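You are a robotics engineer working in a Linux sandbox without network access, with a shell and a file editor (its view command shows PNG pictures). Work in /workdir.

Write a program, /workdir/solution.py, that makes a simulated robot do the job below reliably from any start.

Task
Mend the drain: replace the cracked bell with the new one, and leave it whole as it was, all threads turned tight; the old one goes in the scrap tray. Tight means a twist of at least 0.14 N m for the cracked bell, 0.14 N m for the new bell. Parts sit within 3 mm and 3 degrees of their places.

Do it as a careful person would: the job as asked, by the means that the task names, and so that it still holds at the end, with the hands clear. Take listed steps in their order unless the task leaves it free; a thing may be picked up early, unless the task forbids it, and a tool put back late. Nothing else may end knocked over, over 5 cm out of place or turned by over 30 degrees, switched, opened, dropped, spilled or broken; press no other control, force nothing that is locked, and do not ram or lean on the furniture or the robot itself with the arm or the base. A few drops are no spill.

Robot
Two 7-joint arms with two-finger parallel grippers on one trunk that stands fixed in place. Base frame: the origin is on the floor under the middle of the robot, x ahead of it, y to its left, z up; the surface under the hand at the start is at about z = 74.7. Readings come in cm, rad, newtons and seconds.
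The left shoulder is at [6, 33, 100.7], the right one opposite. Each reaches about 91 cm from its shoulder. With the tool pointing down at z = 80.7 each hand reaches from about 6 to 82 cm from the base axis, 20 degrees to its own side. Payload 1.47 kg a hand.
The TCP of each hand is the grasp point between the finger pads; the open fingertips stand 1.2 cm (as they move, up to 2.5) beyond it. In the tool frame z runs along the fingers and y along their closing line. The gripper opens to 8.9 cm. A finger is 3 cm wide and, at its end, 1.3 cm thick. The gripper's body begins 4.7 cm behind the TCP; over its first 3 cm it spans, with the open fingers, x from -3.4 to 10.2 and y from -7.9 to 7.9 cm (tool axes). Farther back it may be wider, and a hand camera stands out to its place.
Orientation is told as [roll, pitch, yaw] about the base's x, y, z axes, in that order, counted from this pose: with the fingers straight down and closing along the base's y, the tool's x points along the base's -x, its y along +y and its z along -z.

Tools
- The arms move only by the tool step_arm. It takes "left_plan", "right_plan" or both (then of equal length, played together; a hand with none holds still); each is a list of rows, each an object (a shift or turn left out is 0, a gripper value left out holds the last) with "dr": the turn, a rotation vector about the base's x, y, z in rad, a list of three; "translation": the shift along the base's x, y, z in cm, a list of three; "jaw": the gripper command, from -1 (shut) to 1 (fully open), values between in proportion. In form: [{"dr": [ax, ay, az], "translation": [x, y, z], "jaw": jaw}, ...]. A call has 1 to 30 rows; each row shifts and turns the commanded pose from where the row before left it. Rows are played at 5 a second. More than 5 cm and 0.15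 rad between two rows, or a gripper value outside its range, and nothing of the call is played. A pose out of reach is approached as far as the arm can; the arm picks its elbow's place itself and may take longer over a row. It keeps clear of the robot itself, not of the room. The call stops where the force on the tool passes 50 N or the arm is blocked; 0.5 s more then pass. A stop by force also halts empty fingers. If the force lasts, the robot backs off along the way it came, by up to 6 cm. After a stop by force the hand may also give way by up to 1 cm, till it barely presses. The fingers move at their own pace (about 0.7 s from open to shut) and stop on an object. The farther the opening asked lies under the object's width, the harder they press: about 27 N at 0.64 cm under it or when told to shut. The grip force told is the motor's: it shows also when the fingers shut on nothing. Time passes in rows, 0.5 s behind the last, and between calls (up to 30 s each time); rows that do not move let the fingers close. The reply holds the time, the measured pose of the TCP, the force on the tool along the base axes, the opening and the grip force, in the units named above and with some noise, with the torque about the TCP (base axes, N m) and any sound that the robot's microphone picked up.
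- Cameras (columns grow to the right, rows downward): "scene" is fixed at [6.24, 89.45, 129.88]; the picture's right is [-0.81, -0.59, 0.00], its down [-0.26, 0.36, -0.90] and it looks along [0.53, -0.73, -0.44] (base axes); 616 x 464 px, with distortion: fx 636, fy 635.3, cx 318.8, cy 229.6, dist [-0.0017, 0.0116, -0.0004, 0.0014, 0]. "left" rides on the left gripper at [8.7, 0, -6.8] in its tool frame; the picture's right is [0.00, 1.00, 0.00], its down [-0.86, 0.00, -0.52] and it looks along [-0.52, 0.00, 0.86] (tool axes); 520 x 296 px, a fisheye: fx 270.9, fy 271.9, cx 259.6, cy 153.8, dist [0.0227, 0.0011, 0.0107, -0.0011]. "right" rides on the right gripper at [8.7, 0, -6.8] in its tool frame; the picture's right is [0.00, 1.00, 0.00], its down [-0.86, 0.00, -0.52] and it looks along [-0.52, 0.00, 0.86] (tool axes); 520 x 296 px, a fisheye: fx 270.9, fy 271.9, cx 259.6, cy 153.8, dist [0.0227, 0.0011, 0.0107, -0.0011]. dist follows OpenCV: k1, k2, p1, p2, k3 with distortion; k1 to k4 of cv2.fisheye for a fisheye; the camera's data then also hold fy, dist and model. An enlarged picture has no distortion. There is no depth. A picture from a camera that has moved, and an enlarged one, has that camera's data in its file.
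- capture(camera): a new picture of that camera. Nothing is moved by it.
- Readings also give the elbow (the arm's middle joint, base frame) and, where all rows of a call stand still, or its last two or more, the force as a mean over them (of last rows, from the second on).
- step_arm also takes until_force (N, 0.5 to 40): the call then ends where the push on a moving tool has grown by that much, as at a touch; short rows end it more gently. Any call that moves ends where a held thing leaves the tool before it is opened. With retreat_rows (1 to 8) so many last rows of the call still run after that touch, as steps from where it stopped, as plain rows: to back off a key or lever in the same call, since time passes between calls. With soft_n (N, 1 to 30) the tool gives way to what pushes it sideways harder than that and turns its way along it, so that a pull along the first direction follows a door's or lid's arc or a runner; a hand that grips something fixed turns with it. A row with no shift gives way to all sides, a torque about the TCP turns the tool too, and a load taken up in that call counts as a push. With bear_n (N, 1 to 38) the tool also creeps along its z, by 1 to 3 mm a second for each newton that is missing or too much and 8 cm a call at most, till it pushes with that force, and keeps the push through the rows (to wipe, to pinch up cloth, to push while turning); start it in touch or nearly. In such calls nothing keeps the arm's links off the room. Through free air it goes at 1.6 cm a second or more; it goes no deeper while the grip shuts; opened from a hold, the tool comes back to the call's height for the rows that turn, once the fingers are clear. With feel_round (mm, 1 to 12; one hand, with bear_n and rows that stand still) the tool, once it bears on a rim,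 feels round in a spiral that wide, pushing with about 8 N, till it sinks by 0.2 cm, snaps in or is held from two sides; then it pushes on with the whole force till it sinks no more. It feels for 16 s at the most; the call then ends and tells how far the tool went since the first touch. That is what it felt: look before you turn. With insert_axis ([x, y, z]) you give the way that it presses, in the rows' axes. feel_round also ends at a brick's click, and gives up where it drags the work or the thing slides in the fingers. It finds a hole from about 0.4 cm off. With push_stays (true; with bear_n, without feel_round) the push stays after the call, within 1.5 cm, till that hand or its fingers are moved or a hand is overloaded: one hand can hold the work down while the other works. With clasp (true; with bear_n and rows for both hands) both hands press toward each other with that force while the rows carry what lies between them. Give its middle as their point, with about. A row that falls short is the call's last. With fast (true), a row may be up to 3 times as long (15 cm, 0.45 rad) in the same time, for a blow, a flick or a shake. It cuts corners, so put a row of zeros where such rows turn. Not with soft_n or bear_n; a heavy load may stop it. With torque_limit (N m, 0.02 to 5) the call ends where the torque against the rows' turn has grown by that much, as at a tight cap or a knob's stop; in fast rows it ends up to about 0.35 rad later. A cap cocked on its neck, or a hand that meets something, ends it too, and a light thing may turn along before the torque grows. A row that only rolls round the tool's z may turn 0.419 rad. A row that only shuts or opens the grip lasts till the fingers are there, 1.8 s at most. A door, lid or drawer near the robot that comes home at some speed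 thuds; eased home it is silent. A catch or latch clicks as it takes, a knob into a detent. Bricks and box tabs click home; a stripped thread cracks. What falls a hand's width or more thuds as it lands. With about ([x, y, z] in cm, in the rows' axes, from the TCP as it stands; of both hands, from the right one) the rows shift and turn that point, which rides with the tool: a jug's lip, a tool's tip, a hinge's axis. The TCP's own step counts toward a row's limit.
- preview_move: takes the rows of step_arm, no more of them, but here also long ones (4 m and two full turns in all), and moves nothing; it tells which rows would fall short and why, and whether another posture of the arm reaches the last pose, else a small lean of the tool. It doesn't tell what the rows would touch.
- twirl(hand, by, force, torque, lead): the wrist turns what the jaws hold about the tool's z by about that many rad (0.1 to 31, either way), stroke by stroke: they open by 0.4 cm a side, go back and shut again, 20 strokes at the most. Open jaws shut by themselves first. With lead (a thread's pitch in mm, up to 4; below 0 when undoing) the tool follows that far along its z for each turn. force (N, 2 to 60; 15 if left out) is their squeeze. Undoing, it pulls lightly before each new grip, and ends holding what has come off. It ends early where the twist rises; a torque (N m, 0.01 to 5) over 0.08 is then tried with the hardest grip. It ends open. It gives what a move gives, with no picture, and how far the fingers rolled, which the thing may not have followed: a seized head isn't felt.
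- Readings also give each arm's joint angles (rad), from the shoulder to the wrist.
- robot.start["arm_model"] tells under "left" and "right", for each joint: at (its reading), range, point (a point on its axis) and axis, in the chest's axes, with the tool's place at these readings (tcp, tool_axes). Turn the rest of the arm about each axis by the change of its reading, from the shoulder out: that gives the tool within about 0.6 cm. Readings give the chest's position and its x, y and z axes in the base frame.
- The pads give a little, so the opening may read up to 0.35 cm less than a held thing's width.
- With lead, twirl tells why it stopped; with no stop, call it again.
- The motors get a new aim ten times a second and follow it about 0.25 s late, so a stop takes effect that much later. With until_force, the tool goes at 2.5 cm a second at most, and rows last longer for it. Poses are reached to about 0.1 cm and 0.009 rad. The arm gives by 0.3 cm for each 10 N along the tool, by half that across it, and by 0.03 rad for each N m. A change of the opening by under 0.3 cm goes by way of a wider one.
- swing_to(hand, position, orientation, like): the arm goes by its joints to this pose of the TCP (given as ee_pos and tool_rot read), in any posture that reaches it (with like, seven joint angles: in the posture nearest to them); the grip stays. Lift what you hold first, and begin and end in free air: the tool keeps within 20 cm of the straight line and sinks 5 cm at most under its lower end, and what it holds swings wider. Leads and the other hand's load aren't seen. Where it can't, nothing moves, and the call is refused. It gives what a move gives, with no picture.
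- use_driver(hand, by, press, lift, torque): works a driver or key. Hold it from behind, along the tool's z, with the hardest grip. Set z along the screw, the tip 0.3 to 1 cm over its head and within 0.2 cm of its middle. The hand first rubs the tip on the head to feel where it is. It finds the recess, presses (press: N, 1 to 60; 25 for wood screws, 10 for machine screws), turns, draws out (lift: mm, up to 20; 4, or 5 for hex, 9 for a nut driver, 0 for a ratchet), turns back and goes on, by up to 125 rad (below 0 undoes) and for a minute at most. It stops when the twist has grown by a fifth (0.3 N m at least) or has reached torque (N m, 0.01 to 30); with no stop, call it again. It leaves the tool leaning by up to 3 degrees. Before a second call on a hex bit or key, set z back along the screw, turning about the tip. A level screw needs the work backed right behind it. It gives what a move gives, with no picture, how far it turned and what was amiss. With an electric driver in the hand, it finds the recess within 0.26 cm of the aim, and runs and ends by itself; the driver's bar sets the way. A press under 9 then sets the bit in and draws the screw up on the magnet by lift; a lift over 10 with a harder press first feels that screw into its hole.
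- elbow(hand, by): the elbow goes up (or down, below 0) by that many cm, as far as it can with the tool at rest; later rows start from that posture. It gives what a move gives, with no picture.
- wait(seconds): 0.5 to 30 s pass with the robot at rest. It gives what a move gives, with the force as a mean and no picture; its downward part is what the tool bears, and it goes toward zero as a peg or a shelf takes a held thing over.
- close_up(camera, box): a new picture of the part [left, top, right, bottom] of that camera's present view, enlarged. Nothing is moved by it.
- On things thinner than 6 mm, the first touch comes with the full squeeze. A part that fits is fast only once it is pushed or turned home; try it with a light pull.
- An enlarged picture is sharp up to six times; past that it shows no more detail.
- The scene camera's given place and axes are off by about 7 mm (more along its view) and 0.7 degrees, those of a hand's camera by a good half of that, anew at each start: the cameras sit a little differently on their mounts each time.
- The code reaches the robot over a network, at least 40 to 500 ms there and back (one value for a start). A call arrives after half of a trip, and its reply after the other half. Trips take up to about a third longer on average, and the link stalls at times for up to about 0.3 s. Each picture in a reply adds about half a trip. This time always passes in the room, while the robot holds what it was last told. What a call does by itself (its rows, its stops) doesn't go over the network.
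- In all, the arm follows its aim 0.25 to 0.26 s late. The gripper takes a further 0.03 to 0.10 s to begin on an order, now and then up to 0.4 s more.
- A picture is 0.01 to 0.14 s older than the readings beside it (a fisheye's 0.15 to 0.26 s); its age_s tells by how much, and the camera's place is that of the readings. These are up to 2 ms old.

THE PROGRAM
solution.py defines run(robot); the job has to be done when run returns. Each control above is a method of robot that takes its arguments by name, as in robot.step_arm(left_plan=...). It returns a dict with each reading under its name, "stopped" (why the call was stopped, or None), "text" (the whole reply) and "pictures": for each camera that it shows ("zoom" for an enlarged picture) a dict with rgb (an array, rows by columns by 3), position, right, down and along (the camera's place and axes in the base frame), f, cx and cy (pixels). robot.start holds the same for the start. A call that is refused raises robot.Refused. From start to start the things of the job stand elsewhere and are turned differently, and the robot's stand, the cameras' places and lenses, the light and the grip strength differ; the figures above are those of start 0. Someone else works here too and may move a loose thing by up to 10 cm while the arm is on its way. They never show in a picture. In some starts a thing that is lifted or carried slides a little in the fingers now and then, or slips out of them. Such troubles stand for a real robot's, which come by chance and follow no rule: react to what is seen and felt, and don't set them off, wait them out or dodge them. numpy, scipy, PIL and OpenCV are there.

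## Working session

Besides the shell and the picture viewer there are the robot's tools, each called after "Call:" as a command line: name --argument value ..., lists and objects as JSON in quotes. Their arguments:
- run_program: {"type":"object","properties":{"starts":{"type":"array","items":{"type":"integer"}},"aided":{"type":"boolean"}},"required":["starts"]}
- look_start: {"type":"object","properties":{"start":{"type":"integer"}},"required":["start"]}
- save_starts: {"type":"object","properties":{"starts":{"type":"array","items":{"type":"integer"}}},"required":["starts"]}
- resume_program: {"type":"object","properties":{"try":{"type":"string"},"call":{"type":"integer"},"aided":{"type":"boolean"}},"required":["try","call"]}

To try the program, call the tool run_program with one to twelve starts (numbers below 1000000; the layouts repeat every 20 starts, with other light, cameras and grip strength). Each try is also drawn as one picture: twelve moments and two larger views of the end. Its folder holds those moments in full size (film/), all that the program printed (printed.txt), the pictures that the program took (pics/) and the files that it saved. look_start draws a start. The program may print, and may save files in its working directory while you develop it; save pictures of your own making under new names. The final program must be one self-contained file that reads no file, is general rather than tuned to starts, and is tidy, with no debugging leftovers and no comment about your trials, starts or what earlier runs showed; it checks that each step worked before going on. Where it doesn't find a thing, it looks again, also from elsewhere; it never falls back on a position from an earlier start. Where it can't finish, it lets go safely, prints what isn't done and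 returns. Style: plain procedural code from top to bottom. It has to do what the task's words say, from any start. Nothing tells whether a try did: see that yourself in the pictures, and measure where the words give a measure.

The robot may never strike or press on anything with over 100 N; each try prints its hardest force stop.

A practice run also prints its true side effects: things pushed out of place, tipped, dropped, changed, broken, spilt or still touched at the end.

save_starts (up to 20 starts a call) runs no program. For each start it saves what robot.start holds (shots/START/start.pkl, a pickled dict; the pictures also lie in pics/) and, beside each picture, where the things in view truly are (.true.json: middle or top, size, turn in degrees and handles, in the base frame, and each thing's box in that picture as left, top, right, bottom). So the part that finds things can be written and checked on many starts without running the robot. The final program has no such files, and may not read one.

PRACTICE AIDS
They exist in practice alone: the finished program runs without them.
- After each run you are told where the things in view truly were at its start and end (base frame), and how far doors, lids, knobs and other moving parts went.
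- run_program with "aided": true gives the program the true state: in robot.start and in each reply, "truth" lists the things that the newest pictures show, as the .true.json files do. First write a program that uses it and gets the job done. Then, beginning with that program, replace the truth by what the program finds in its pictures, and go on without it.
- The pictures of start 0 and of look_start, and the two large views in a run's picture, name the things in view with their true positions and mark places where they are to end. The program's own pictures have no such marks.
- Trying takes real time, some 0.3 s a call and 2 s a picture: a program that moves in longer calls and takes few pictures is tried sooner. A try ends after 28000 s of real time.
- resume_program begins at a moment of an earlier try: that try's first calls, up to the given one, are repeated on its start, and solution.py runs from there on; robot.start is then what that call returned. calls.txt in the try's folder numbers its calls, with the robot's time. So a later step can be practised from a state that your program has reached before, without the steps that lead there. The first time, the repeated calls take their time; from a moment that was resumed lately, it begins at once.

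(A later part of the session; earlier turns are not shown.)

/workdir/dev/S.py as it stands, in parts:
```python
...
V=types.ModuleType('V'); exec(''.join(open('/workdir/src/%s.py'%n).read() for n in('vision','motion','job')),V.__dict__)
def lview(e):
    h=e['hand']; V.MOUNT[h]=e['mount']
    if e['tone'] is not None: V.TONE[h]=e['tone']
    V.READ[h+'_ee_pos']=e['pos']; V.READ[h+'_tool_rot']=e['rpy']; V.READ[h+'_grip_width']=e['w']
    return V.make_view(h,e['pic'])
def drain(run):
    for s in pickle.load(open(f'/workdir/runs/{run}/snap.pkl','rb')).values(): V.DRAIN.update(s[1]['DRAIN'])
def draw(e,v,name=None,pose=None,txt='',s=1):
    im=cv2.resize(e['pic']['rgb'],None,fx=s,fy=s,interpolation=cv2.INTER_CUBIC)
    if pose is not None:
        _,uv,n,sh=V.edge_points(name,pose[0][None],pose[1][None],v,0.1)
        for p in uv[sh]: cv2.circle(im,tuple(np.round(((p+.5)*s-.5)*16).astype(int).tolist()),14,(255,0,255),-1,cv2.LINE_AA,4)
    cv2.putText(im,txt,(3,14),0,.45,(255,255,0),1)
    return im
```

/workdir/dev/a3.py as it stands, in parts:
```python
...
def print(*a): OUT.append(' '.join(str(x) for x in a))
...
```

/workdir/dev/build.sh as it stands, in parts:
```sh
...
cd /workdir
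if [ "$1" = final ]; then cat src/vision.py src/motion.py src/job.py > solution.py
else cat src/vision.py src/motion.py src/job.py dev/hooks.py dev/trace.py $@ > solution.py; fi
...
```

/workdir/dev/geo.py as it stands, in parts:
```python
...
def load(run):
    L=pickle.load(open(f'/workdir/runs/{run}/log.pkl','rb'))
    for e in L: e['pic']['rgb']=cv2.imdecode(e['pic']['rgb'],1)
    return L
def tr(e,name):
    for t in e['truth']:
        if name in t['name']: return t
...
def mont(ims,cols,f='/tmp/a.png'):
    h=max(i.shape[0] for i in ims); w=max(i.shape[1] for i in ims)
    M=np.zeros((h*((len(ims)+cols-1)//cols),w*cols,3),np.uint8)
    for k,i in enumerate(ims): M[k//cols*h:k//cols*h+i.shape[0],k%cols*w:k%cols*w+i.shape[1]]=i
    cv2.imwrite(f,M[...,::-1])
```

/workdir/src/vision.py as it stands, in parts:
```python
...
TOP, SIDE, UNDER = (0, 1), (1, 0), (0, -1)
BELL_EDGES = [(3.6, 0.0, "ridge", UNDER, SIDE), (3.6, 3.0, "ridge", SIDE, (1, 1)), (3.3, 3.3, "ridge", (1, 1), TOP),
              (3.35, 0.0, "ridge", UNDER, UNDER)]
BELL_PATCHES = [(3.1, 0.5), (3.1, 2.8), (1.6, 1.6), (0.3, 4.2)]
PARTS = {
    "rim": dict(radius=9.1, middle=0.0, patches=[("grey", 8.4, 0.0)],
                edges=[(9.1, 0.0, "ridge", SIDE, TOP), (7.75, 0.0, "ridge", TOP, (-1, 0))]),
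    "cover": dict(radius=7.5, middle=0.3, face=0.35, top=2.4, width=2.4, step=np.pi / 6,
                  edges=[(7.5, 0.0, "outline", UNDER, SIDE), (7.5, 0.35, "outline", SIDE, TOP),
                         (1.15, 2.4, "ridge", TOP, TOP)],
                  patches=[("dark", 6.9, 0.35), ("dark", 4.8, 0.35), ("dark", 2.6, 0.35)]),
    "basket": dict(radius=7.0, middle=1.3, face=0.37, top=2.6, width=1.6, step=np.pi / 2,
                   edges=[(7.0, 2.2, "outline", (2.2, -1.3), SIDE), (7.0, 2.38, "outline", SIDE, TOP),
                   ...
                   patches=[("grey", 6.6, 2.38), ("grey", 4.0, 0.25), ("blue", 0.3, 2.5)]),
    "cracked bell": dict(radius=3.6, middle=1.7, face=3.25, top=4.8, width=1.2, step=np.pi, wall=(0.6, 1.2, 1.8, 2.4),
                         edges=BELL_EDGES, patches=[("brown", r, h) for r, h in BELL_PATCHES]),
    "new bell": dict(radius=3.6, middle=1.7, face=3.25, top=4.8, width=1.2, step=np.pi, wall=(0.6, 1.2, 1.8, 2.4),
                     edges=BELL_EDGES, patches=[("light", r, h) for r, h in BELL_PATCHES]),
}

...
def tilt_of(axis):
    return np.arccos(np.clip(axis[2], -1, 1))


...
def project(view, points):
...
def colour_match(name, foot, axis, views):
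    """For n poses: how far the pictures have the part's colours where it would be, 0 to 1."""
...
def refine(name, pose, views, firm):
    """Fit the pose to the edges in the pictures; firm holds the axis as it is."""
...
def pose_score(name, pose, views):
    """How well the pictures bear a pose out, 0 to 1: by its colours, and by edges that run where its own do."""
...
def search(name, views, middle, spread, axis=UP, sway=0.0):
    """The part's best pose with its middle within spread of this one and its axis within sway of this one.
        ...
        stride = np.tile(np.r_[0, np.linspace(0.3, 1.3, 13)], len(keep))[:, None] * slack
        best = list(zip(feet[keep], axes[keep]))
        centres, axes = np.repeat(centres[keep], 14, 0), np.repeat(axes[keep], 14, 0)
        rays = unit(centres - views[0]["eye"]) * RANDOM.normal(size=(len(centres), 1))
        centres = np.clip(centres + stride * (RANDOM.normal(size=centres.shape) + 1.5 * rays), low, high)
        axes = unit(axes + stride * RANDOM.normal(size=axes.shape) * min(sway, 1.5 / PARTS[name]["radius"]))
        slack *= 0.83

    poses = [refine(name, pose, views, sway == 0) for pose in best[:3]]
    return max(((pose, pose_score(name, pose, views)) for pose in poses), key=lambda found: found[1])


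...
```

```bash
cd /workdir; for f in hooks trace sab loop sum S f7; do echo "#### $f"; cat dev/$f.py; done
```

```text
#### hooks


# ================= dev hooks
import pickle, builtins, traceback
LOG=[];OUT=[];TAG=['']
def say(*a): OUT.append(' '.join(str(np.round(x,2)) if isinstance(x,(np.ndarray,float)) else str(x) for x in a))
class Spy:
    def __init__(s,robot): s.r=robot; s.start=robot.start; s.Refused=robot.Refused; s.n=0; s.hook=None
    def __getattr__(s,k):
        f=getattr(s.r,k)
        def g(**kw):
            if s.hook: kw=s.hook(k,kw) or kw
            r=f(**kw); s.n+=1
            if k=='capture':
                h=kw['camera']; p=dict(r['pictures'][h]); p['rgb']=cv2.imencode('.png',p['rgb'])[1]
                R=dict(READ); R.update({a:b for a,b in r.items() if a.startswith(('left_','right_'))})
                LOG.append(dict(tag=TAG[0],hand=h,pic=p,truth=r.get('truth',[]),pos=np.array(R.get(h+'_ee_pos',0)),rpy=R.get(h+'_tool_rot'),w=R.get(h+'_grip_width'),mount=MOUNT.get(h,np.zeros(6)).copy(),tone=TONE.get(h),call=s.n))
                say(' pic',len(LOG)-1,h,'call',s.n)
            elif k=='step_arm':
                h='left' if 'left_plan' in kw else 'right'
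                extra=[l[:150] for l in r['text'].split('\n') if not l.startswith(('left_','right_','chest','clock','left joints','right joints','stops so far')) and 'changed by as much' not in l]
                say('  #%d'%s.n,h[0],len(kw[h+'_plan']),{a:b for a,b in kw.items() if not a.endswith('plan')} or '','t',r['clock'],r[h+'_ee_pos'],r[h+'_tool_rot'],'F',r[h+'_wrist_force'],'Tz',r[h+'_ft_torque'][2],'w',r[h+'_grip_width'],extra or '')
            return r
        return g
def dump():
    pickle.dump(LOG,open('log.pkl','wb')); open('out.txt','w').write('\n'.join(OUT))
def T(e,n):
    for t in e:
        if n in t['name']: return t
#### trace
import copy
STEP=['',0];SNAP={};STEPS='set_aside scrap_old_bell fit_new_bell put_back'.split()
def _wrap(name,fmt):
    f=globals()[name]
    def g(*a,**k):
        old=TAG[0]; TAG[0]=name+' '+' '.join(x for x in a if isinstance(x,str) and x not in('left','right'))
        if fmt=='io': say('>',TAG[0])
        if name in STEPS: STEP[:]=[TAG[0].strip(),0]; SNAP[TAG[0].strip()]=(a[0].n,copy.deepcopy({k:globals()[k] for k in 'TONE MOUNT YAW DRAIN LAST TURNED HOME'.split()}),name,a[1:])
        if name=='find': SNAP[a[0].n]=(a[0].n,copy.deepcopy({k:globals()[k] for k in 'TONE MOUNT YAW DRAIN LAST TURNED HOME'.split()}),*SNAP[STEP[0]][2:]); say(' at call',a[0].n)
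        r=f(*a,**k)
        if name=='find':
            t=_truth(a[2]); tt='TRUE %s tilt %s'%(np.round(np.array(t['centre'])-DRAIN[a[1]],1),t['tilt']) if t else 'TRUE ?'
            say('< find','None' if r is None else 'ok tilt %.0f err %.1f'%(np.degrees(tilt_of(r[0][1])),np.linalg.norm(r[0][0]+r[0][1]*t['size'][2]/2-t['centre']) if t else -1),tt)
        elif fmt=='io': say('<',name,r if not isinstance(r,(tuple,dict)) else 'ok')
        else: fmt(r,*a,**k)
        TAG[0]=old; return r
    globals()[name]=g
def _truth(name):
    t=T(LOG[-1]['truth'],name) if LOG and name!='rim' else None
    return t
def _search(r,name,views,middle,spread,axis=UP,sway=0.):
    (foot,ax),s=r; t=_truth(name); e=''
    if t: e='err %s ttilt %s tyaw %s'%(np.round(foot+ax*t['size'][2]/2-t['centre'],2),t['tilt'],t['yaw'])
    say(' search',name,len(views),'v spread',np.round(spread,1).tolist(),'sway %.2f'%sway,'->',foot,'tilt %.1f'%np.degrees(tilt_of(ax)),'score %.2f'%s,e)
_wrap('search',_search)
_wrap('calibrate',lambda r,h,*a:say(' calib',h,r,MOUNT[h][:3],np.degrees(MOUNT[h][3:])))
_wrap('pattern_yaw',lambda r,*a:say(' yaw %.1f'%np.degrees(r)))
_wrap('bar_direction',lambda r,*a:say(' bar %.1f %.0f'%(np.degrees(r[0]),r[1])))
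_wrap('match_tray',lambda r,*a:say(' tray',r[0],r[1]))
_wrap('twist',lambda r,*a:say(' twist %.3f'%r,YAW))
_wrap('measure_hold',lambda r,rb,h,hold:say(' hold',r,hold['foot'],hold['axis'],'%.1f'%np.degrees(hold['yaw'])))
for _n in 'find grip_handle grip_tumbled unscrew tighten tip_towards_upright carry lower let_go set_aside scrap_old_bell fit_new_bell put_back free_spots find_tray'.split(): _wrap(_n,'io')
_run=run
def run(robot):
    robot=Spy(robot)
    if 'sabotage' in globals(): sabotage(robot)
    try:
        if 'RESUME' in globals():
            n,state,name,args=pickle.loads(RESUME); note(robot.start); robot.n=n
            for k in state: globals()[k].update(state[k])
            builtins.print('step:',globals()[name](robot,*args))
        else: _run(robot)
    except Exception: say(traceback.format_exc()); builtins.print('CRASH',traceback.format_exc()[-120:])
    dump(); pickle.dump(SNAP,open('snap.pkl','wb'))
#### sab

# ================= dev: simulated slip-outs
def sabotage(robot):
    rng=np.random.default_rng(int(robot.start['pictures']['left']['rgb'].sum())%100003+SEED); count={}
    def hook(k,kw):
        if k!='step_arm' or len(kw)>1 or not SNAP: return None
        key=list(kw)[0]; h=key.split('_')[0]; step=STEP[0]
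        if TAG[0].split(' ')[0] not in('carry','lower','scrap_old_bell') or READ[h+'_grasp_force']<8 or READ[h+'_grip_width']<0.3: return None
        if STEP[1]>=MOST: return None
        rows=kw[key]
        for i in range(len(rows)):
            if rng.random()<RATE.get(step,0):
                STEP[1]+=1
                rows=[dict(r) for r in rows[:i+3]]; rows[i]['jaw']=jaw(READ[h+'_grip_width']+1.2)
                rows+=[{'translation':[0,0,0]}]*(i+3-len(rows))+[{'jaw':-1}]
                p=tool_pose(h)[0]+np.sum([r['translation'] for r in rows[:i+1]],0)-DRAIN[h]
                say('DROP',step,np.round(p,1))
                return {key:rows}
    robot.hook=hook
#### loop

# ================= dev: repeat the steps
def mend(robot):
    guess=find_drain(robot); survey_drain(robot,'left',guess)
    for name in ("cover", "basket", "cracked bell"): LAST[name] = seat("left", name)
    spots = free_spots(robot, "left", [7.5,7.0]); keep=dict(RATE)
    for name,spot,n in (('cover',spots[0],CYCLES[0]),('basket',spots[1],CYCLES[1])):
        RATE.update(keep)
        for _ in range(n):
            if not(set_aside(robot,'left',name,spot) and put_back(robot,'left',name)): break
        RATE.clear()
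        if not set_aside(robot,'left',name,spot) and flat_distance(LAST[name],DRAIN['left'])<11: return name
    if not CYCLES[2]: return
    RATE.update(keep)
    LAST["tray"] = LAST["new bell"] = DRAIN["left"] + [-6, -23, 0]; DRAIN["right"] = DRAIN["left"]
    LAST["tray"] = find_tray(robot, "right"); survey_drain(robot, "right", DRAIN["left"])
    if not scrap_old_bell(robot,'right') and flat_distance(LAST['cracked bell'],DRAIN['left'])<11: return 'scrap'
    for _ in range(CYCLES[2]):
        if not fit_new_bell(robot,'right'): return 'fit'
        if not set_aside(robot,'right','new bell',LAST['bare table']): return 'aside'
#### sum
import sys,re,glob,pickle,numpy as np
for d in sorted(glob.glob('/workdir/runs/'+sys.argv[1]+'*')):
    t=open(d+'/out.txt').read().split('\n'); ev=[]; show=False
    for l in t:
        if l.startswith('> ') and l.split()[1] in('set_aside','scrap_old_bell','fit_new_bell','put_back'): ev.append('|'+l.split()[-1][:5])
        if l.startswith('DROP'): ev.append('DROP'+l[l.index('['):].replace('  ',' ')); show=True
        if 'left the tool' in l: ev.append('SLIP'); show=True
        if l.startswith('< find ') and (show or 'None' in l or float(l.split()[6])>0.8): ev.append('{'+re.sub(' +',' ',l[7:].replace('ok tilt ','t').replace(' err ',' e').replace('TRUE','T').replace('tilt ','t'))+'}'); show=False; continue
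        if l.startswith('< ') and l.split()[2]=='None' and 'grip' in l or l.startswith('< tip'): show=True
        m=re.match(r'< (\w+) (.*)',l)
        if m:
            k,v=m.groups()
            if v in('None','False') and k not in('let_go','tip_towards_upright','carry'): ev.append(k+'=X')
            elif k in('grip_handle','grip_tumbled'): ev.append(k[5])
            elif k=='lower' and abs(float(v))>.25: ev.append(v)
    L=pickle.load(open(d+'/log.pkl','rb')); last={}
    for e in L:
        for x in e['truth']: last[x['name']]=x
    print(d.split('/')[-1],open(d+'/printed.txt').read().strip()[-60:],' '.join(ev))
    if last:
        c0=[x for e in L for x in e['truth'] if 'cover' in x['name']][0]['centre']
        print('     ',*[f"{n.split()[-1 if 'bell' not in n else 0]} {np.round(np.array(last[n]['centre'])-[c0[0],c0[1],0],1)} y{last[n]['yaw']:.0f} t{last[n]['tilt']}" for n in('slotted drain cover','strainer basket','new bell') if n in last], 'old-tray',np.round(np.array(last['cracked bell']['centre'])-last['scrap tray']['centre'],1) if 'cracked bell' in last and 'scrap tray' in last else '')
#### S
import types,sys,pickle,numpy as np,cv2,glob,time
from geo import load,tr,mont
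np.set_printoptions(precision=2,suppress=True,linewidth=200)
V=types.ModuleType('V'); exec(''.join(open('/workdir/src/%s.py'%n).read() for n in('vision','motion','job')),V.__dict__)
def lview(e):
    h=e['hand']; V.MOUNT[h]=e['mount']
    if e['tone'] is not None: V.TONE[h]=e['tone']
    V.READ[h+'_ee_pos']=e['pos']; V.READ[h+'_tool_rot']=e['rpy']; V.READ[h+'_grip_width']=e['w']
    return V.make_view(h,e['pic'])
def drain(run):
    for s in pickle.load(open(f'/workdir/runs/{run}/snap.pkl','rb')).values(): V.DRAIN.update(s[1]['DRAIN'])
def draw(e,v,name=None,pose=None,txt='',s=1):
    im=cv2.resize(e['pic']['rgb'],None,fx=s,fy=s,interpolation=cv2.INTER_CUBIC)
    if pose is not None:
        _,uv,n,sh=V.edge_points(name,pose[0][None],pose[1][None],v,0.1)
        for p in uv[sh]: cv2.circle(im,tuple(np.round(((p+.5)*s-.5)*16).astype(int).tolist()),14,(255,0,255),-1,cv2.LINE_AA,4)
    cv2.putText(im,txt,(3,14),0,.45,(255,255,0),1)
    return im
#### f7
# scores of the single-view searches of normal operation, with the present code
from S import *
from multiprocessing import Pool
import collections
def job(run):
    cv2.setNumThreads(1); L=load(run); drain(run); out=[]; rng=np.random.default_rng(0)
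    for i,e in enumerate(L):
        h=e['hand']; tag=e['tag'].split(' ')[0]
        if i<5 and h=='left':
            p,s=V.search('rim',[lview(e)],V.DRAIN[h],[1.8,1.8,1.3]); out.append(('rim','survey',s,0,0,run,i)); continue
        if tag not in('find','grip_handle','measure_hold','put_back','fit_new_bell'): continue
        ts=[(n,tr(e,n)) for n in('cover','basket','cracked bell','new bell') if tr(e,n) and (n in e['tag'] or tag in('measure_hold','fit_new_bell'))]
        if tag=='fit_new_bell': ts=[x for x in ts if x[0]=='new bell']
        if not ts: continue
        n,t=min(ts,key=lambda x:np.linalg.norm(x[1]['centre']-e['pos']))
        if t['tilt']>6: continue
        f=np.array(t['centre'])-[0,0,t['size'][2]/2]
        p,s=V.search(n,[lview(e)],f+V.PARTS[n]['middle']*V.UP+rng.normal(0,.2,3),[.9]*3,V.UP,.15 if tag in('measure_hold','fit_new_bell') else 0.)
        out.append((n,tag,s,np.linalg.norm((p[0]+p[1]*t['size'][2]/2-t['centre'])[:2]),abs(np.degrees(V.tilt_of(p[1]))-t['tilt']),run,i))
    return out
runs=[d.split('/')[-1] for p in sys.argv[1:] for d in sorted(glob.glob('/workdir/runs/'+p+'*'))]
R=sum(Pool(2).map(job,runs,1),[]); G=collections.defaultdict(list)
for r in R: G[r[:2]].append(r)
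for k in sorted(G):
    g=G[k]; s=np.array([r[2:5] for r in g]); w=g[s[:,1].argmax()]; m=g[s[:,0].argmin()]
    print(k,len(g),'score min %.2f (%s %d) p10 %.2f med %.2f | err med %.2f max %.2f (%s %d) | dtilt max %.1f'%(s[:,0].min(),*m[5:],np.percentile(s[:,0],10),np.median(s[:,0]),np.median(s[:,1]),s[:,1].max(),*w[5:],s[:,2].max()))
```

```bash
cd /workdir/dev; cat geo.py | head -40; cat > g1.py <<'E'
# cover seated and bells in hand: candidates
from S import *
from multiprocessing import Pool
def job(run):
    cv2.setNumThreads(1); L=load(run); drain(run); out=[]; rng=np.random.default_rng(0)
    for i,e in enumerate(L):
        h=e['hand']; tag=e['tag'].split(' ')[0]
        ts=[(n,tr(e,n)) for n in('cover','basket','cracked bell','new bell') if tr(e,n) and (n in e['tag'] or tag in('measure_hold',))]
        if not ts: continue
        n,t=min(ts,key=lambda x:np.linalg.norm(x[1]['centre']-e['pos']))
        if t['tilt']>6: continue
        if not(n=='cover' and tag=='put_back' or n=='new bell' and tag=='measure_hold'): continue
        f=np.array(t['centre'])-[0,0,t['size'][2]/2]; v=lview(e)
        p,s=V.search(n,[v],f+V.PARTS[n]['middle']*V.UP+rng.normal(0,.1,3),[.9 if 'bell' in n else .6]*3,V.UP,.15 if tag in('measure_hold','fit_new_bell') else 0.)
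        out.append('%s %d %s score %.2f col %.2f err %s dtilt %.1f'%(run,i,n,s,V.colour_match(n,p[0][None],p[1][None],[v])[0],p[0]+p[1]*t['size'][2]/2-t['centre'],abs(np.degrees(V.tilt_of(p[1]))-t['tilt'])))
    return out
runs=[d.split('/')[-1] for p in sys.argv[1:] for d in sorted(glob.glob('/workdir/runs/'+p+'*'))]
R=sum(Pool(2).map(job,runs,1),[])
print('\n'.join(sorted(R,key=lambda l:l.split()[2])))
E
time python3 g1.py 015 013 | head -70
```

```text
import numpy as np, cv2, pickle, glob
from scipy.spatial.transform import Rotation
from scipy.optimize import least_squares
from scipy import ndimage
def load(run):
    L=pickle.load(open(f'/workdir/runs/{run}/log.pkl','rb'))
    for e in L: e['pic']['rgb']=cv2.imdecode(e['pic']['rgb'],1)
    return L
def tr(e,name):
    for t in e['truth']:
        if name in t['name']: return t
def project(p,X):
    R=np.array([p['right'],p['down'],p['along']]); q=(X-p['position'])@R.T
    if p.get('model')=='fisheye':
        r=np.hypot(q[...,0],q[...,1])+1e-9; th=np.arctan2(r,q[...,2]); k=p['dist']; t2=th*th
        s=th*(1+t2*(k[0]+t2*(k[1]+t2*(k[2]+t2*k[3]))))/r
    else: s=1/q[...,2]
    return np.stack([p['cx']+p['f']*s*q[...,0],p['cy']+p.get('fy',p['f'])*s*q[...,1]],-1)
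def top(p,c,z,half,res):
    a=np.arange(-half,half+1e-6,res); X=np.stack(np.broadcast_arrays(c[0]-a[:,None],c[1]-a[None,:],z),-1)
    uv=project(p,X).astype(np.float32)
    return cv2.remap(p['rgb'],uv[...,0],uv[...,1],cv2.INTER_CUBIC)
def mont(ims,cols,f='/tmp/a.png'):
    h=max(i.shape[0] for i in ims); w=max(i.shape[1] for i in ims)
    M=np.zeros((h*((len(ims)+cols-1)//cols),w*cols,3),np.uint8)
    for k,i in enumerate(ims): M[k//cols*h:k//cols*h+i.shape[0],k%cols*w:k%cols*w+i.shape[1]]=i
    cv2.imwrite(f,M[...,::-1])multiprocessing.pool.RemoteTraceback: 
"""
Traceback (most recent call last):
  File "/workdir/dev/g1.py", line 5, in job
    cv2.setNumThreads(1); L=load(run); drain(run); out=[]; rng=np.random.default_rng(0)
                                       ~~~~~^^^^^
  File "/workdir/dev/S.py", line 11, in drain
    for s in pickle.load(open(f'/workdir/runs/{run}/snap.pkl','rb')).values(): V.DRAIN.update(s[1]['DRAIN'])
                         ~~~~^^^^^^^^^^^^^^^^^^^^^^^^^^^^^^^^^^^^^^
FileNotFoundError: [Errno 2] No such file or directory: '/workdir/runs/013_start7/snap.pkl'
"""

The above exception was the direct cause of the following exception:

Traceback (most recent call last):
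  File "/workdir/dev/g1.py", line 18, in <module>
    R=sum(Pool(2).map(job,runs,1),[])
          ~~~~~~~~~~~^^^^^^^^^^^^
FileNotFoundError: [Errno 2] No such file or directory: '/workdir/runs/013_start7/snap.pkl'

real	0m12.511s
user	0m21.570s
sys	0m2.004s
```

```bash
cd /workdir/dev; time python3 g1.py 015 016 | head -70
```

```text
015_start10 55 cover score 0.76 col 0.89 err [ 0.21 -0.13  0.18] dtilt 0.0
015_start2 55 cover score 0.69 col 0.85 err [-0.02  0.02 -0.18] dtilt 0.0
015_start3 61 cover score 0.64 col 0.89 err [ 0.18  0.04 -0.03] dtilt 0.0
015_start4 55 cover score 0.73 col 0.85 err [-0.11  0.05  0.06] dtilt 0.0
015_start5 59 cover score 0.85 col 0.89 err [-0.47 -0.09  0.65] dtilt 0.0
015_start6 55 cover score 0.62 col 0.89 err [ 0.16 -0.15 -0.17] dtilt 0.0
015_start10 38 new bell score 0.51 col 0.43 err [-0.02 -0.1  -0.04] dtilt 0.2
015_start10 39 new bell score 0.52 col 0.47 err [-0.07 -0.02  0.01] dtilt 0.6
015_start10 40 new bell score 0.55 col 0.34 err [-0.07 -0.03  0.01] dtilt 0.9
015_start2 38 new bell score 0.50 col 0.43 err [-0.06  0.13 -0.03] dtilt 0.5
015_start2 39 new bell score 0.44 col 0.35 err [-0.13  0.08 -0.02] dtilt 0.1
015_start2 40 new bell score 0.52 col 0.35 err [-0.04  0.06 -0.09] dtilt 0.9
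015_start3 44 new bell score 0.39 col 0.55 err [ 0.16  0.11 -0.11] dtilt 7.5
015_start3 45 new bell score 0.45 col 0.37 err [-0.03  0.04 -0.09] dtilt 0.2
015_start3 46 new bell score 0.68 col 0.56 err [-0.02  0.01 -0.1 ] dtilt 0.8
015_start4 38 new bell score 0.51 col 0.64 err [-0.17  0.15 -0.08] dtilt 7.8
015_start4 39 new bell score 0.59 col 0.48 err [ 0.01  0.06 -0.04] dtilt 0.6
015_start4 40 new bell score 0.54 col 0.35 err [-0.    0.08 -0.1 ] dtilt 0.7
015_start5 38 new bell score 0.48 col 0.58 err [-0.19  0.21 -0.13] dtilt 7.3
015_start5 39 new bell score 0.47 col 0.32 err [-0.11  0.13 -0.03] dtilt 0.4
015_start5 40 new bell score 0.54 col 0.35 err [-0.04  0.1  -0.08] dtilt 0.8
015_start6 38 new bell score 0.52 col 0.42 err [ 0.01 -0.05 -0.13] dtilt 0.7
015_start6 39 new bell score 0.67 col 0.79 err [-0.09 -0.06 -0.12] dtilt 0.9
015_start6 40 new bell score 0.64 col 0.54 err [-0.05 -0.04 -0.11] dtilt 0.9
real	0m13.146s
user	0m21.407s
sys	0m3.362s
```

```bash
cd /workdir/dev; cat > g2.py <<'E'
from S import *
ims=[]
for run,i,n in(('015_start3',44,'new bell'),('015_start4',38,'new bell'),('015_start5',59,'cover'),('015_start10',55,'cover')):
    L=load(run); drain(run); e=L[i]; t=tr(e,n); v=lview(e)
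    f=np.array(t['centre'])-[0,0,t['size'][2]/2]
    p,s=V.search(n,[v],f+V.PARTS[n]['middle']*V.UP,[.9 if 'bell' in n else .6]*3,V.UP,.15 if 'bell' in n else 0.)
    print(run,s,V.pose_score(n,(f,V.UP),[v]),p[0]-f,p[1])
    a=draw(e,v,n,p,'%s %.2f'%(run,s),3); c=(V.project(v,f+V.PARTS[n]['middle']*V.UP)*3).astype(int)
    x0=np.clip(c[0]-400,0,1560-800); y0=np.clip(c[1]-300,0,888-600)
    ims.append(a[y0:y0+600,x0:x0+800])
mont(ims,2)
E
python3 g2.py
```

```text
015_start3 0.46090020617166877 0.3599723707522057 [ 0.02 -0.03 -0.1 ] [0.01 0.   1.  ]
015_start4 0.527400247537318 0.35352870160871946 [ 0.02  0.13 -0.06] [-0.01  0.    1.  ]
015_start5 0.8506342652220479 0.7009226345429674 [-0.47 -0.09  0.66] [0. 0. 1.]
015_start10 0.7757784498825078 0.5444059297421107 [ 0.21 -0.14  0.18] [0. 0. 1.]
```

View /tmp/a.png

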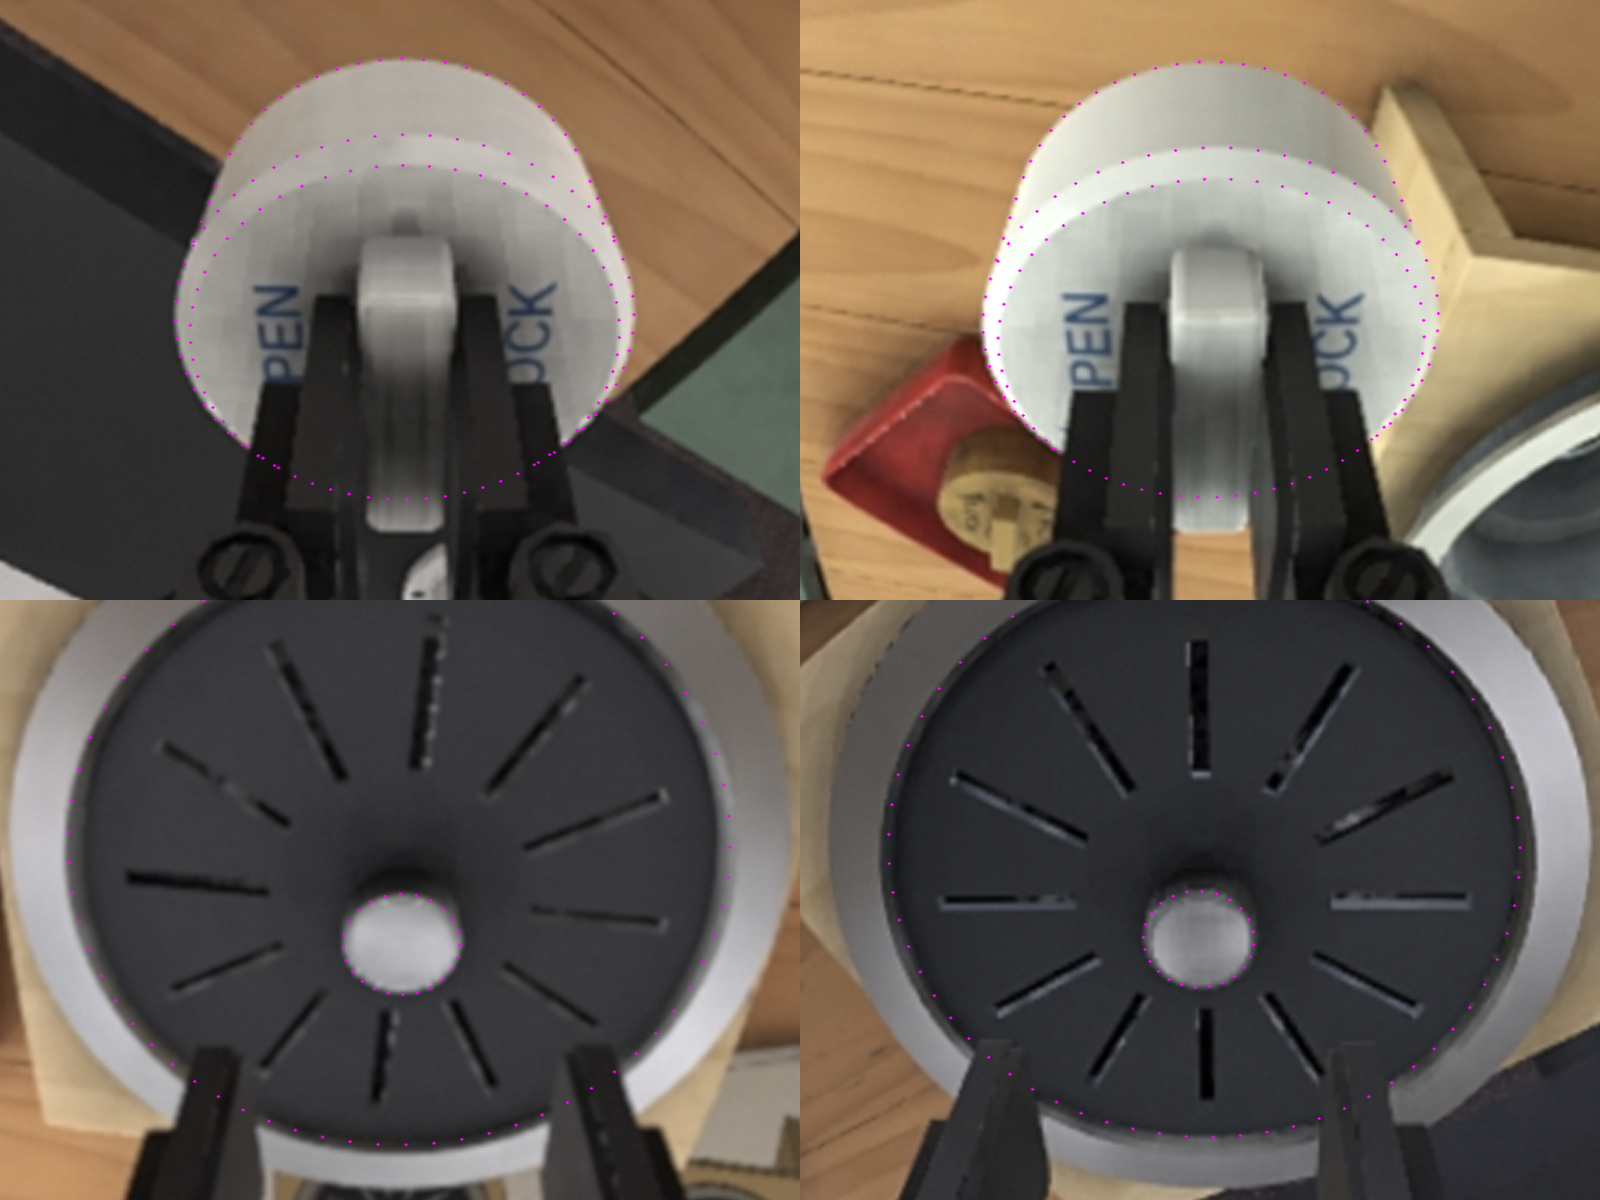

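```bash
cd /workdir; python3 - <<'E'
p='src/vision.py'; s=open(p).read()
s=s.replace("""    poses = [refine(name, pose, views, sway == 0) for pose in best[:3]]
""","""    poses = [refine(name, pose, views, sway == 0) for pose in best[:3] + [(middle - lift * axis, axis)]]
""")
open(p,'w').write(s)
E
cd dev; cat > g3.py <<'E'
# new bell in hand: many seeds
from S import *
from multiprocessing import Pool
def job(run):
    cv2.setNumThreads(1); L=load(run); drain(run); out=[]; rng=np.random.default_rng(0)
    for i,e in enumerate(L):
        h=e['hand']; tag=e['tag'].split(' ')[0]
        if tag!='measure_hold': continue
        ts=[(n,tr(e,n)) for n in('cover','basket','cracked bell','new bell') if tr(e,n)]
        if not ts: continue
        n,t=min(ts,key=lambda x:np.linalg.norm(x[1]['centre']-e['pos']))
        if t['tilt']>6 or 'bell' not in n: continue
        f=np.array(t['centre'])-[0,0,t['size'][2]/2]; v=lview(e); r=[]
        for k in range(6):
            p,s=V.search(n,[v],f+V.PARTS[n]['middle']*V.UP+rng.normal(0,.1,3),[.9]*3,V.UP,.15)
            r.append('%.2f/%.1f'%(s,abs(np.degrees(V.tilt_of(p[1]))-t['tilt'])))
        out.append('%s %d %s %s'%(run,i,n[:3],' '.join(r)))
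    return out
runs=[d.split('/')[-1] for p in sys.argv[1:] for d in sorted(glob.glob('/workdir/runs/'+p+'*'))]
R=sum(Pool(2).map(job,runs,1),[])
print('\n'.join(sorted(R,key=lambda l:l.split()[2])))
E
time python3 g3.py 015 | head -60
```

```text
015_start10 30 cra 0.62/0.2 0.62/0.2 0.62/0.2 0.62/0.2 0.62/0.2 0.63/0.2
015_start10 32 cra 0.60/0.5 0.60/0.5 0.60/0.5 0.60/0.5 0.60/0.5 0.60/0.5
015_start10 33 cra 0.55/0.3 0.55/0.3 0.55/0.4 0.55/0.3 0.55/0.3 0.55/0.3
015_start2 30 cra 0.50/0.7 0.50/0.7 0.50/0.7 0.50/0.7 0.50/0.7 0.50/0.7
015_start2 32 cra 0.64/0.4 0.64/0.4 0.64/0.4 0.64/0.4 0.64/0.4 0.64/0.4
015_start2 33 cra 0.66/0.9 0.66/0.9 0.66/0.9 0.66/0.9 0.66/0.9 0.66/0.9
015_start3 36 cra 0.61/0.8 0.61/0.8 0.61/0.8 0.61/0.8 0.60/0.8 0.61/0.8
015_start3 38 cra 0.60/0.2 0.60/0.2 0.60/0.2 0.60/0.2 0.60/0.2 0.60/0.2
015_start3 39 cra 0.61/0.8 0.61/0.8 0.61/0.8 0.61/0.8 0.61/0.8 0.61/0.8
015_start4 30 cra 0.64/0.3 0.64/0.3 0.64/0.3 0.64/0.3 0.64/0.3 0.64/0.3
015_start4 32 cra 0.53/0.9 0.53/0.9 0.52/0.9 0.53/1.0 0.52/0.9 0.53/0.9
015_start4 33 cra 0.61/0.8 0.60/0.9 0.61/0.8 0.61/0.9 0.61/0.8 0.60/0.8
015_start5 30 cra 0.60/0.7 0.60/0.6 0.60/0.6 0.61/0.7 0.61/0.6 0.60/0.6
015_start5 32 cra 0.55/0.5 0.56/0.5 0.55/0.5 0.55/0.5 0.55/0.5 0.55/0.5
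015_start5 33 cra 0.63/0.8 0.63/0.8 0.63/0.8 0.63/0.8 0.63/0.8 0.63/0.8
015_start6 30 cra 0.61/0.1 0.62/0.1 0.62/0.1 0.61/0.1 0.61/0.1 0.61/0.1
015_start6 32 cra 0.65/0.8 0.65/0.8 0.65/0.8 0.65/0.8 0.65/0.8 0.65/0.8
015_start6 33 cra 0.62/0.7 0.62/0.7 0.62/0.7 0.61/0.7 0.61/0.7 0.62/0.7
015_start10 38 new 0.51/0.2 0.51/0.2 0.51/0.2 0.51/0.2 0.51/0.2 0.51/0.2
015_start10 39 new 0.52/0.6 0.52/0.6 0.52/0.6 0.52/0.6 0.52/0.6 0.52/0.6
015_start10 40 new 0.54/0.9 0.54/0.9 0.55/0.9 0.55/0.9 0.54/0.9 0.55/0.9
015_start2 38 new 0.49/0.5 0.49/0.5 0.50/0.5 0.50/0.5 0.49/0.5 0.49/0.5
015_start2 39 new 0.44/0.1 0.45/0.1 0.45/0.2 0.45/0.2 0.44/0.1 0.44/0.1
015_start2 40 new 0.52/0.9 0.52/0.8 0.52/0.9 0.52/0.9 0.52/0.9 0.52/0.9
015_start3 44 new 0.46/0.4 0.46/0.4 0.46/0.4 0.46/0.4 0.46/0.4 0.46/0.4
015_start3 45 new 0.45/0.2 0.46/0.2 0.45/0.2 0.45/0.2 0.45/0.2 0.45/0.2
015_start3 46 new 0.68/0.8 0.68/0.8 0.68/0.8 0.68/0.8 0.68/0.8 0.68/0.8
015_start4 38 new 0.52/0.6 0.52/0.6 0.52/0.6 0.53/8.0 0.52/0.6 0.52/0.6
015_start4 39 new 0.59/0.6 0.60/0.6 0.60/0.6 0.59/0.6 0.60/0.6 0.60/0.6
015_start4 40 new 0.53/0.7 0.53/0.7 0.53/0.7 0.54/0.7 0.53/0.7 0.54/0.7
015_start5 38 new 0.48/7.4 0.48/7.3 0.47/7.6 0.48/7.3 0.48/7.4 0.47/7.3
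015_start5 39 new 0.47/0.4 0.47/0.4 0.47/0.4 0.47/0.4 0.47/0.4 0.47/0.4
015_start5 40 new 0.54/0.8 0.54/0.8 0.54/0.8 0.54/0.8 0.54/0.8 0.54/0.8
015_start6 38 new 0.53/0.7 0.52/0.7 0.52/0.7 0.52/0.7 0.52/0.7 0.52/0.7
015_start6 39 new 0.68/0.9 0.68/0.9 0.68/0.9 0.68/0.9 0.68/0.9 0.68/0.9
015_start6 40 new 0.64/0.9 0.64/0.9 0.64/0.9 0.64/0.9 0.64/0.9 0.64/0.9
real	1m42.943s
user	3m10.721s
sys	0m9.157s
```

```bash
cd /workdir/dev; cat > g4.py <<'E'
from S import *
for run,i in(('015_start5',38),('015_start4',38),('015_start2',39),('015_start3',45)):
    n='new bell'; L=load(run); drain(run); e=L[i]; t=tr(e,n); v=lview(e)
    f=np.array(t['centre'])-[0,0,t['size'][2]/2]
    p0=V.refine(n,(f,V.UP),[v],False)
    p,s=V.search(n,[v],f+V.PARTS[n]['middle']*V.UP,[.9]*3,V.UP,.15)
    P=V.PARTS[n]['patches']
    for q in(p0,p):
        sh=[]
        for x in P:
            V.PARTS[n]['patches']=[x]; sh.append(V.colour_match(n,q[0][None],q[1][None],[v])[0])
        V.PARTS[n]['patches']=P
        c=V.colour_match(n,q[0][None],q[1][None],[v])[0]; s=V.pose_score(n,q,[v])
        print(run,'tilt %.1f'%np.degrees(V.tilt_of(q[1])),np.array(sh),'edge %.2f'%(s/np.sqrt(c)))
E
python3 g4.py
```

```text
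015_start5 tilt 0.5 [0.73 0.85 0.82 0.05] edge 0.72
015_start5 tilt 7.3 [0.73 0.85 0.69 0.26] edge 0.63
015_start4 tilt 0.6 [0.87 0.85 0.85 0.07] edge 0.77
015_start4 tilt 0.6 [0.87 0.85 0.85 0.07] edge 0.79
015_start2 tilt 0.2 [0.33 0.85 0.82 0.07] edge 0.75
015_start2 tilt 0.1 [0.33 0.85 0.82 0.07] edge 0.75
015_start3 tilt 0.2 [0.54 0.85 0.82 0.05] edge 0.74
015_start3 tilt 0.2 [0.54 0.85 0.82 0.05] edge 0.74
```

```bash
cd /workdir; python3 - <<'E'
p='src/vision.py'; s=open(p).read()
s=s.replace("""BELL_PATCHES = [(3.1, 0.5), (3.1, 2.8), (1.6, 1.6), (0.3, 4.2)]
""","")
s=s.replace("""    "cracked bell": dict(radius=3.6, middle=1.7, face=3.25, top=4.8, width=1.2, step=np.pi, wall=(0.6, 1.2, 1.8, 2.4),
                         edges=BELL_EDGES, patches=[("brown", r, h) for r, h in BELL_PATCHES]),
    "new bell": dict(radius=3.6, middle=1.7, face=3.25, top=4.8, width=1.2, step=np.pi, wall=(0.6, 1.2, 1.8, 2.4),
                     edges=BELL_EDGES, patches=[("light", r, h) for r, h in BELL_PATCHES]),
""","""    "cracked bell": dict(BELL, patches=[("brown", 3.1, 0.5), ("brown", 3.1, 2.8), ("brown", 1.6, 1.6),
                                        ("brown", 0.3, 4.2)]),
    "new bell": dict(BELL, patches=[("light", 3.1, 0.5), ("light", 3.1, 2.8), ("light", 1.6, 1.6),
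                                    ("grey", 0.3, 4.2)]),
""")
s=s.replace("""BELL_EDGES = [(3.6, 0.0, "ridge", UNDER, SIDE), (3.6, 3.0, "ridge", SIDE, (1, 1)), (3.3, 3.3, "ridge", (1, 1), TOP),
              (3.35, 0.0, "ridge", UNDER, UNDER)]
""","""BELL = dict(radius=3.6, middle=1.7, face=3.25, width=1.2, wall=(0.6, 1.2, 1.8, 2.4),
            edges=[(3.6, 0.0, "ridge", UNDER, SIDE), (3.6, 3.0, "ridge", SIDE, (1, 1)),
                   (3.3, 3.3, "ridge", (1, 1), TOP), (3.35, 0.0, "ridge", UNDER, UNDER)])
""")
s=s.replace("face=0.35, top=2.4, ","face=0.35, ").replace("face=0.37, top=2.6, ","face=0.37, ")
open(p,'w').write(s)
E
grep -n '"top"\|"step"' src/*.py; cd dev; python3 g3.py 015 | grep new | head -30
```

```text
src/vision.py:372:    step = PARTS[name]["step"]
015_start10 38 new 0.71/0.2 0.71/0.2 0.71/0.2 0.71/0.2 0.71/0.2 0.71/0.2
015_start10 39 new 0.64/0.6 0.64/0.6 0.64/0.6 0.64/0.6 0.64/0.6 0.64/0.6
015_start10 40 new 0.78/0.9 0.77/0.9 0.78/0.9 0.78/0.9 0.77/0.9 0.78/0.9
015_start2 38 new 0.69/0.5 0.70/0.5 0.69/0.5 0.69/0.6 0.69/0.5 0.69/0.5
015_start2 39 new 0.62/0.1 0.61/0.2 0.62/0.1 0.62/0.1 0.62/0.1 0.61/0.1
015_start2 40 new 0.73/0.9 0.73/0.9 0.73/0.9 0.73/0.9 0.73/0.8 0.73/0.9
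015_start3 44 new 0.65/0.4 0.65/0.4 0.65/0.4 0.65/0.4 0.65/0.4 0.65/0.4
015_start3 45 new 0.64/0.2 0.65/0.2 0.64/0.2 0.64/0.2 0.64/0.2 0.64/0.2
015_start3 46 new 0.79/0.8 0.79/0.8 0.79/0.8 0.79/0.8 0.79/0.8 0.79/0.8
015_start4 38 new 0.73/0.6 0.73/0.6 0.73/0.6 0.73/0.6 0.72/0.6 0.73/0.6
015_start4 39 new 0.71/0.6 0.71/0.6 0.71/0.6 0.72/0.6 0.72/0.6 0.71/0.6
015_start4 40 new 0.74/0.7 0.74/0.7 0.74/0.7 0.74/0.7 0.74/0.7 0.74/0.7
015_start5 38 new 0.65/0.5 0.65/0.5 0.65/0.5 0.65/0.5 0.65/0.5 0.65/0.5
015_start5 39 new 0.65/0.4 0.64/0.4 0.65/0.4 0.64/0.4 0.65/0.4 0.64/0.4
015_start5 40 new 0.76/0.8 0.76/0.8 0.76/0.8 0.76/0.8 0.76/0.8 0.76/0.8
015_start6 38 new 0.75/0.7 0.75/0.7 0.75/0.7 0.75/0.7 0.75/0.7 0.75/0.7
015_start6 39 new 0.69/0.9 0.69/0.9 0.69/0.9 0.69/0.9 0.68/0.9 0.69/0.9
015_start6 40 new 0.72/0.9 0.72/0.9 0.71/0.9 0.71/0.9 0.72/0.9 0.71/0.9
```

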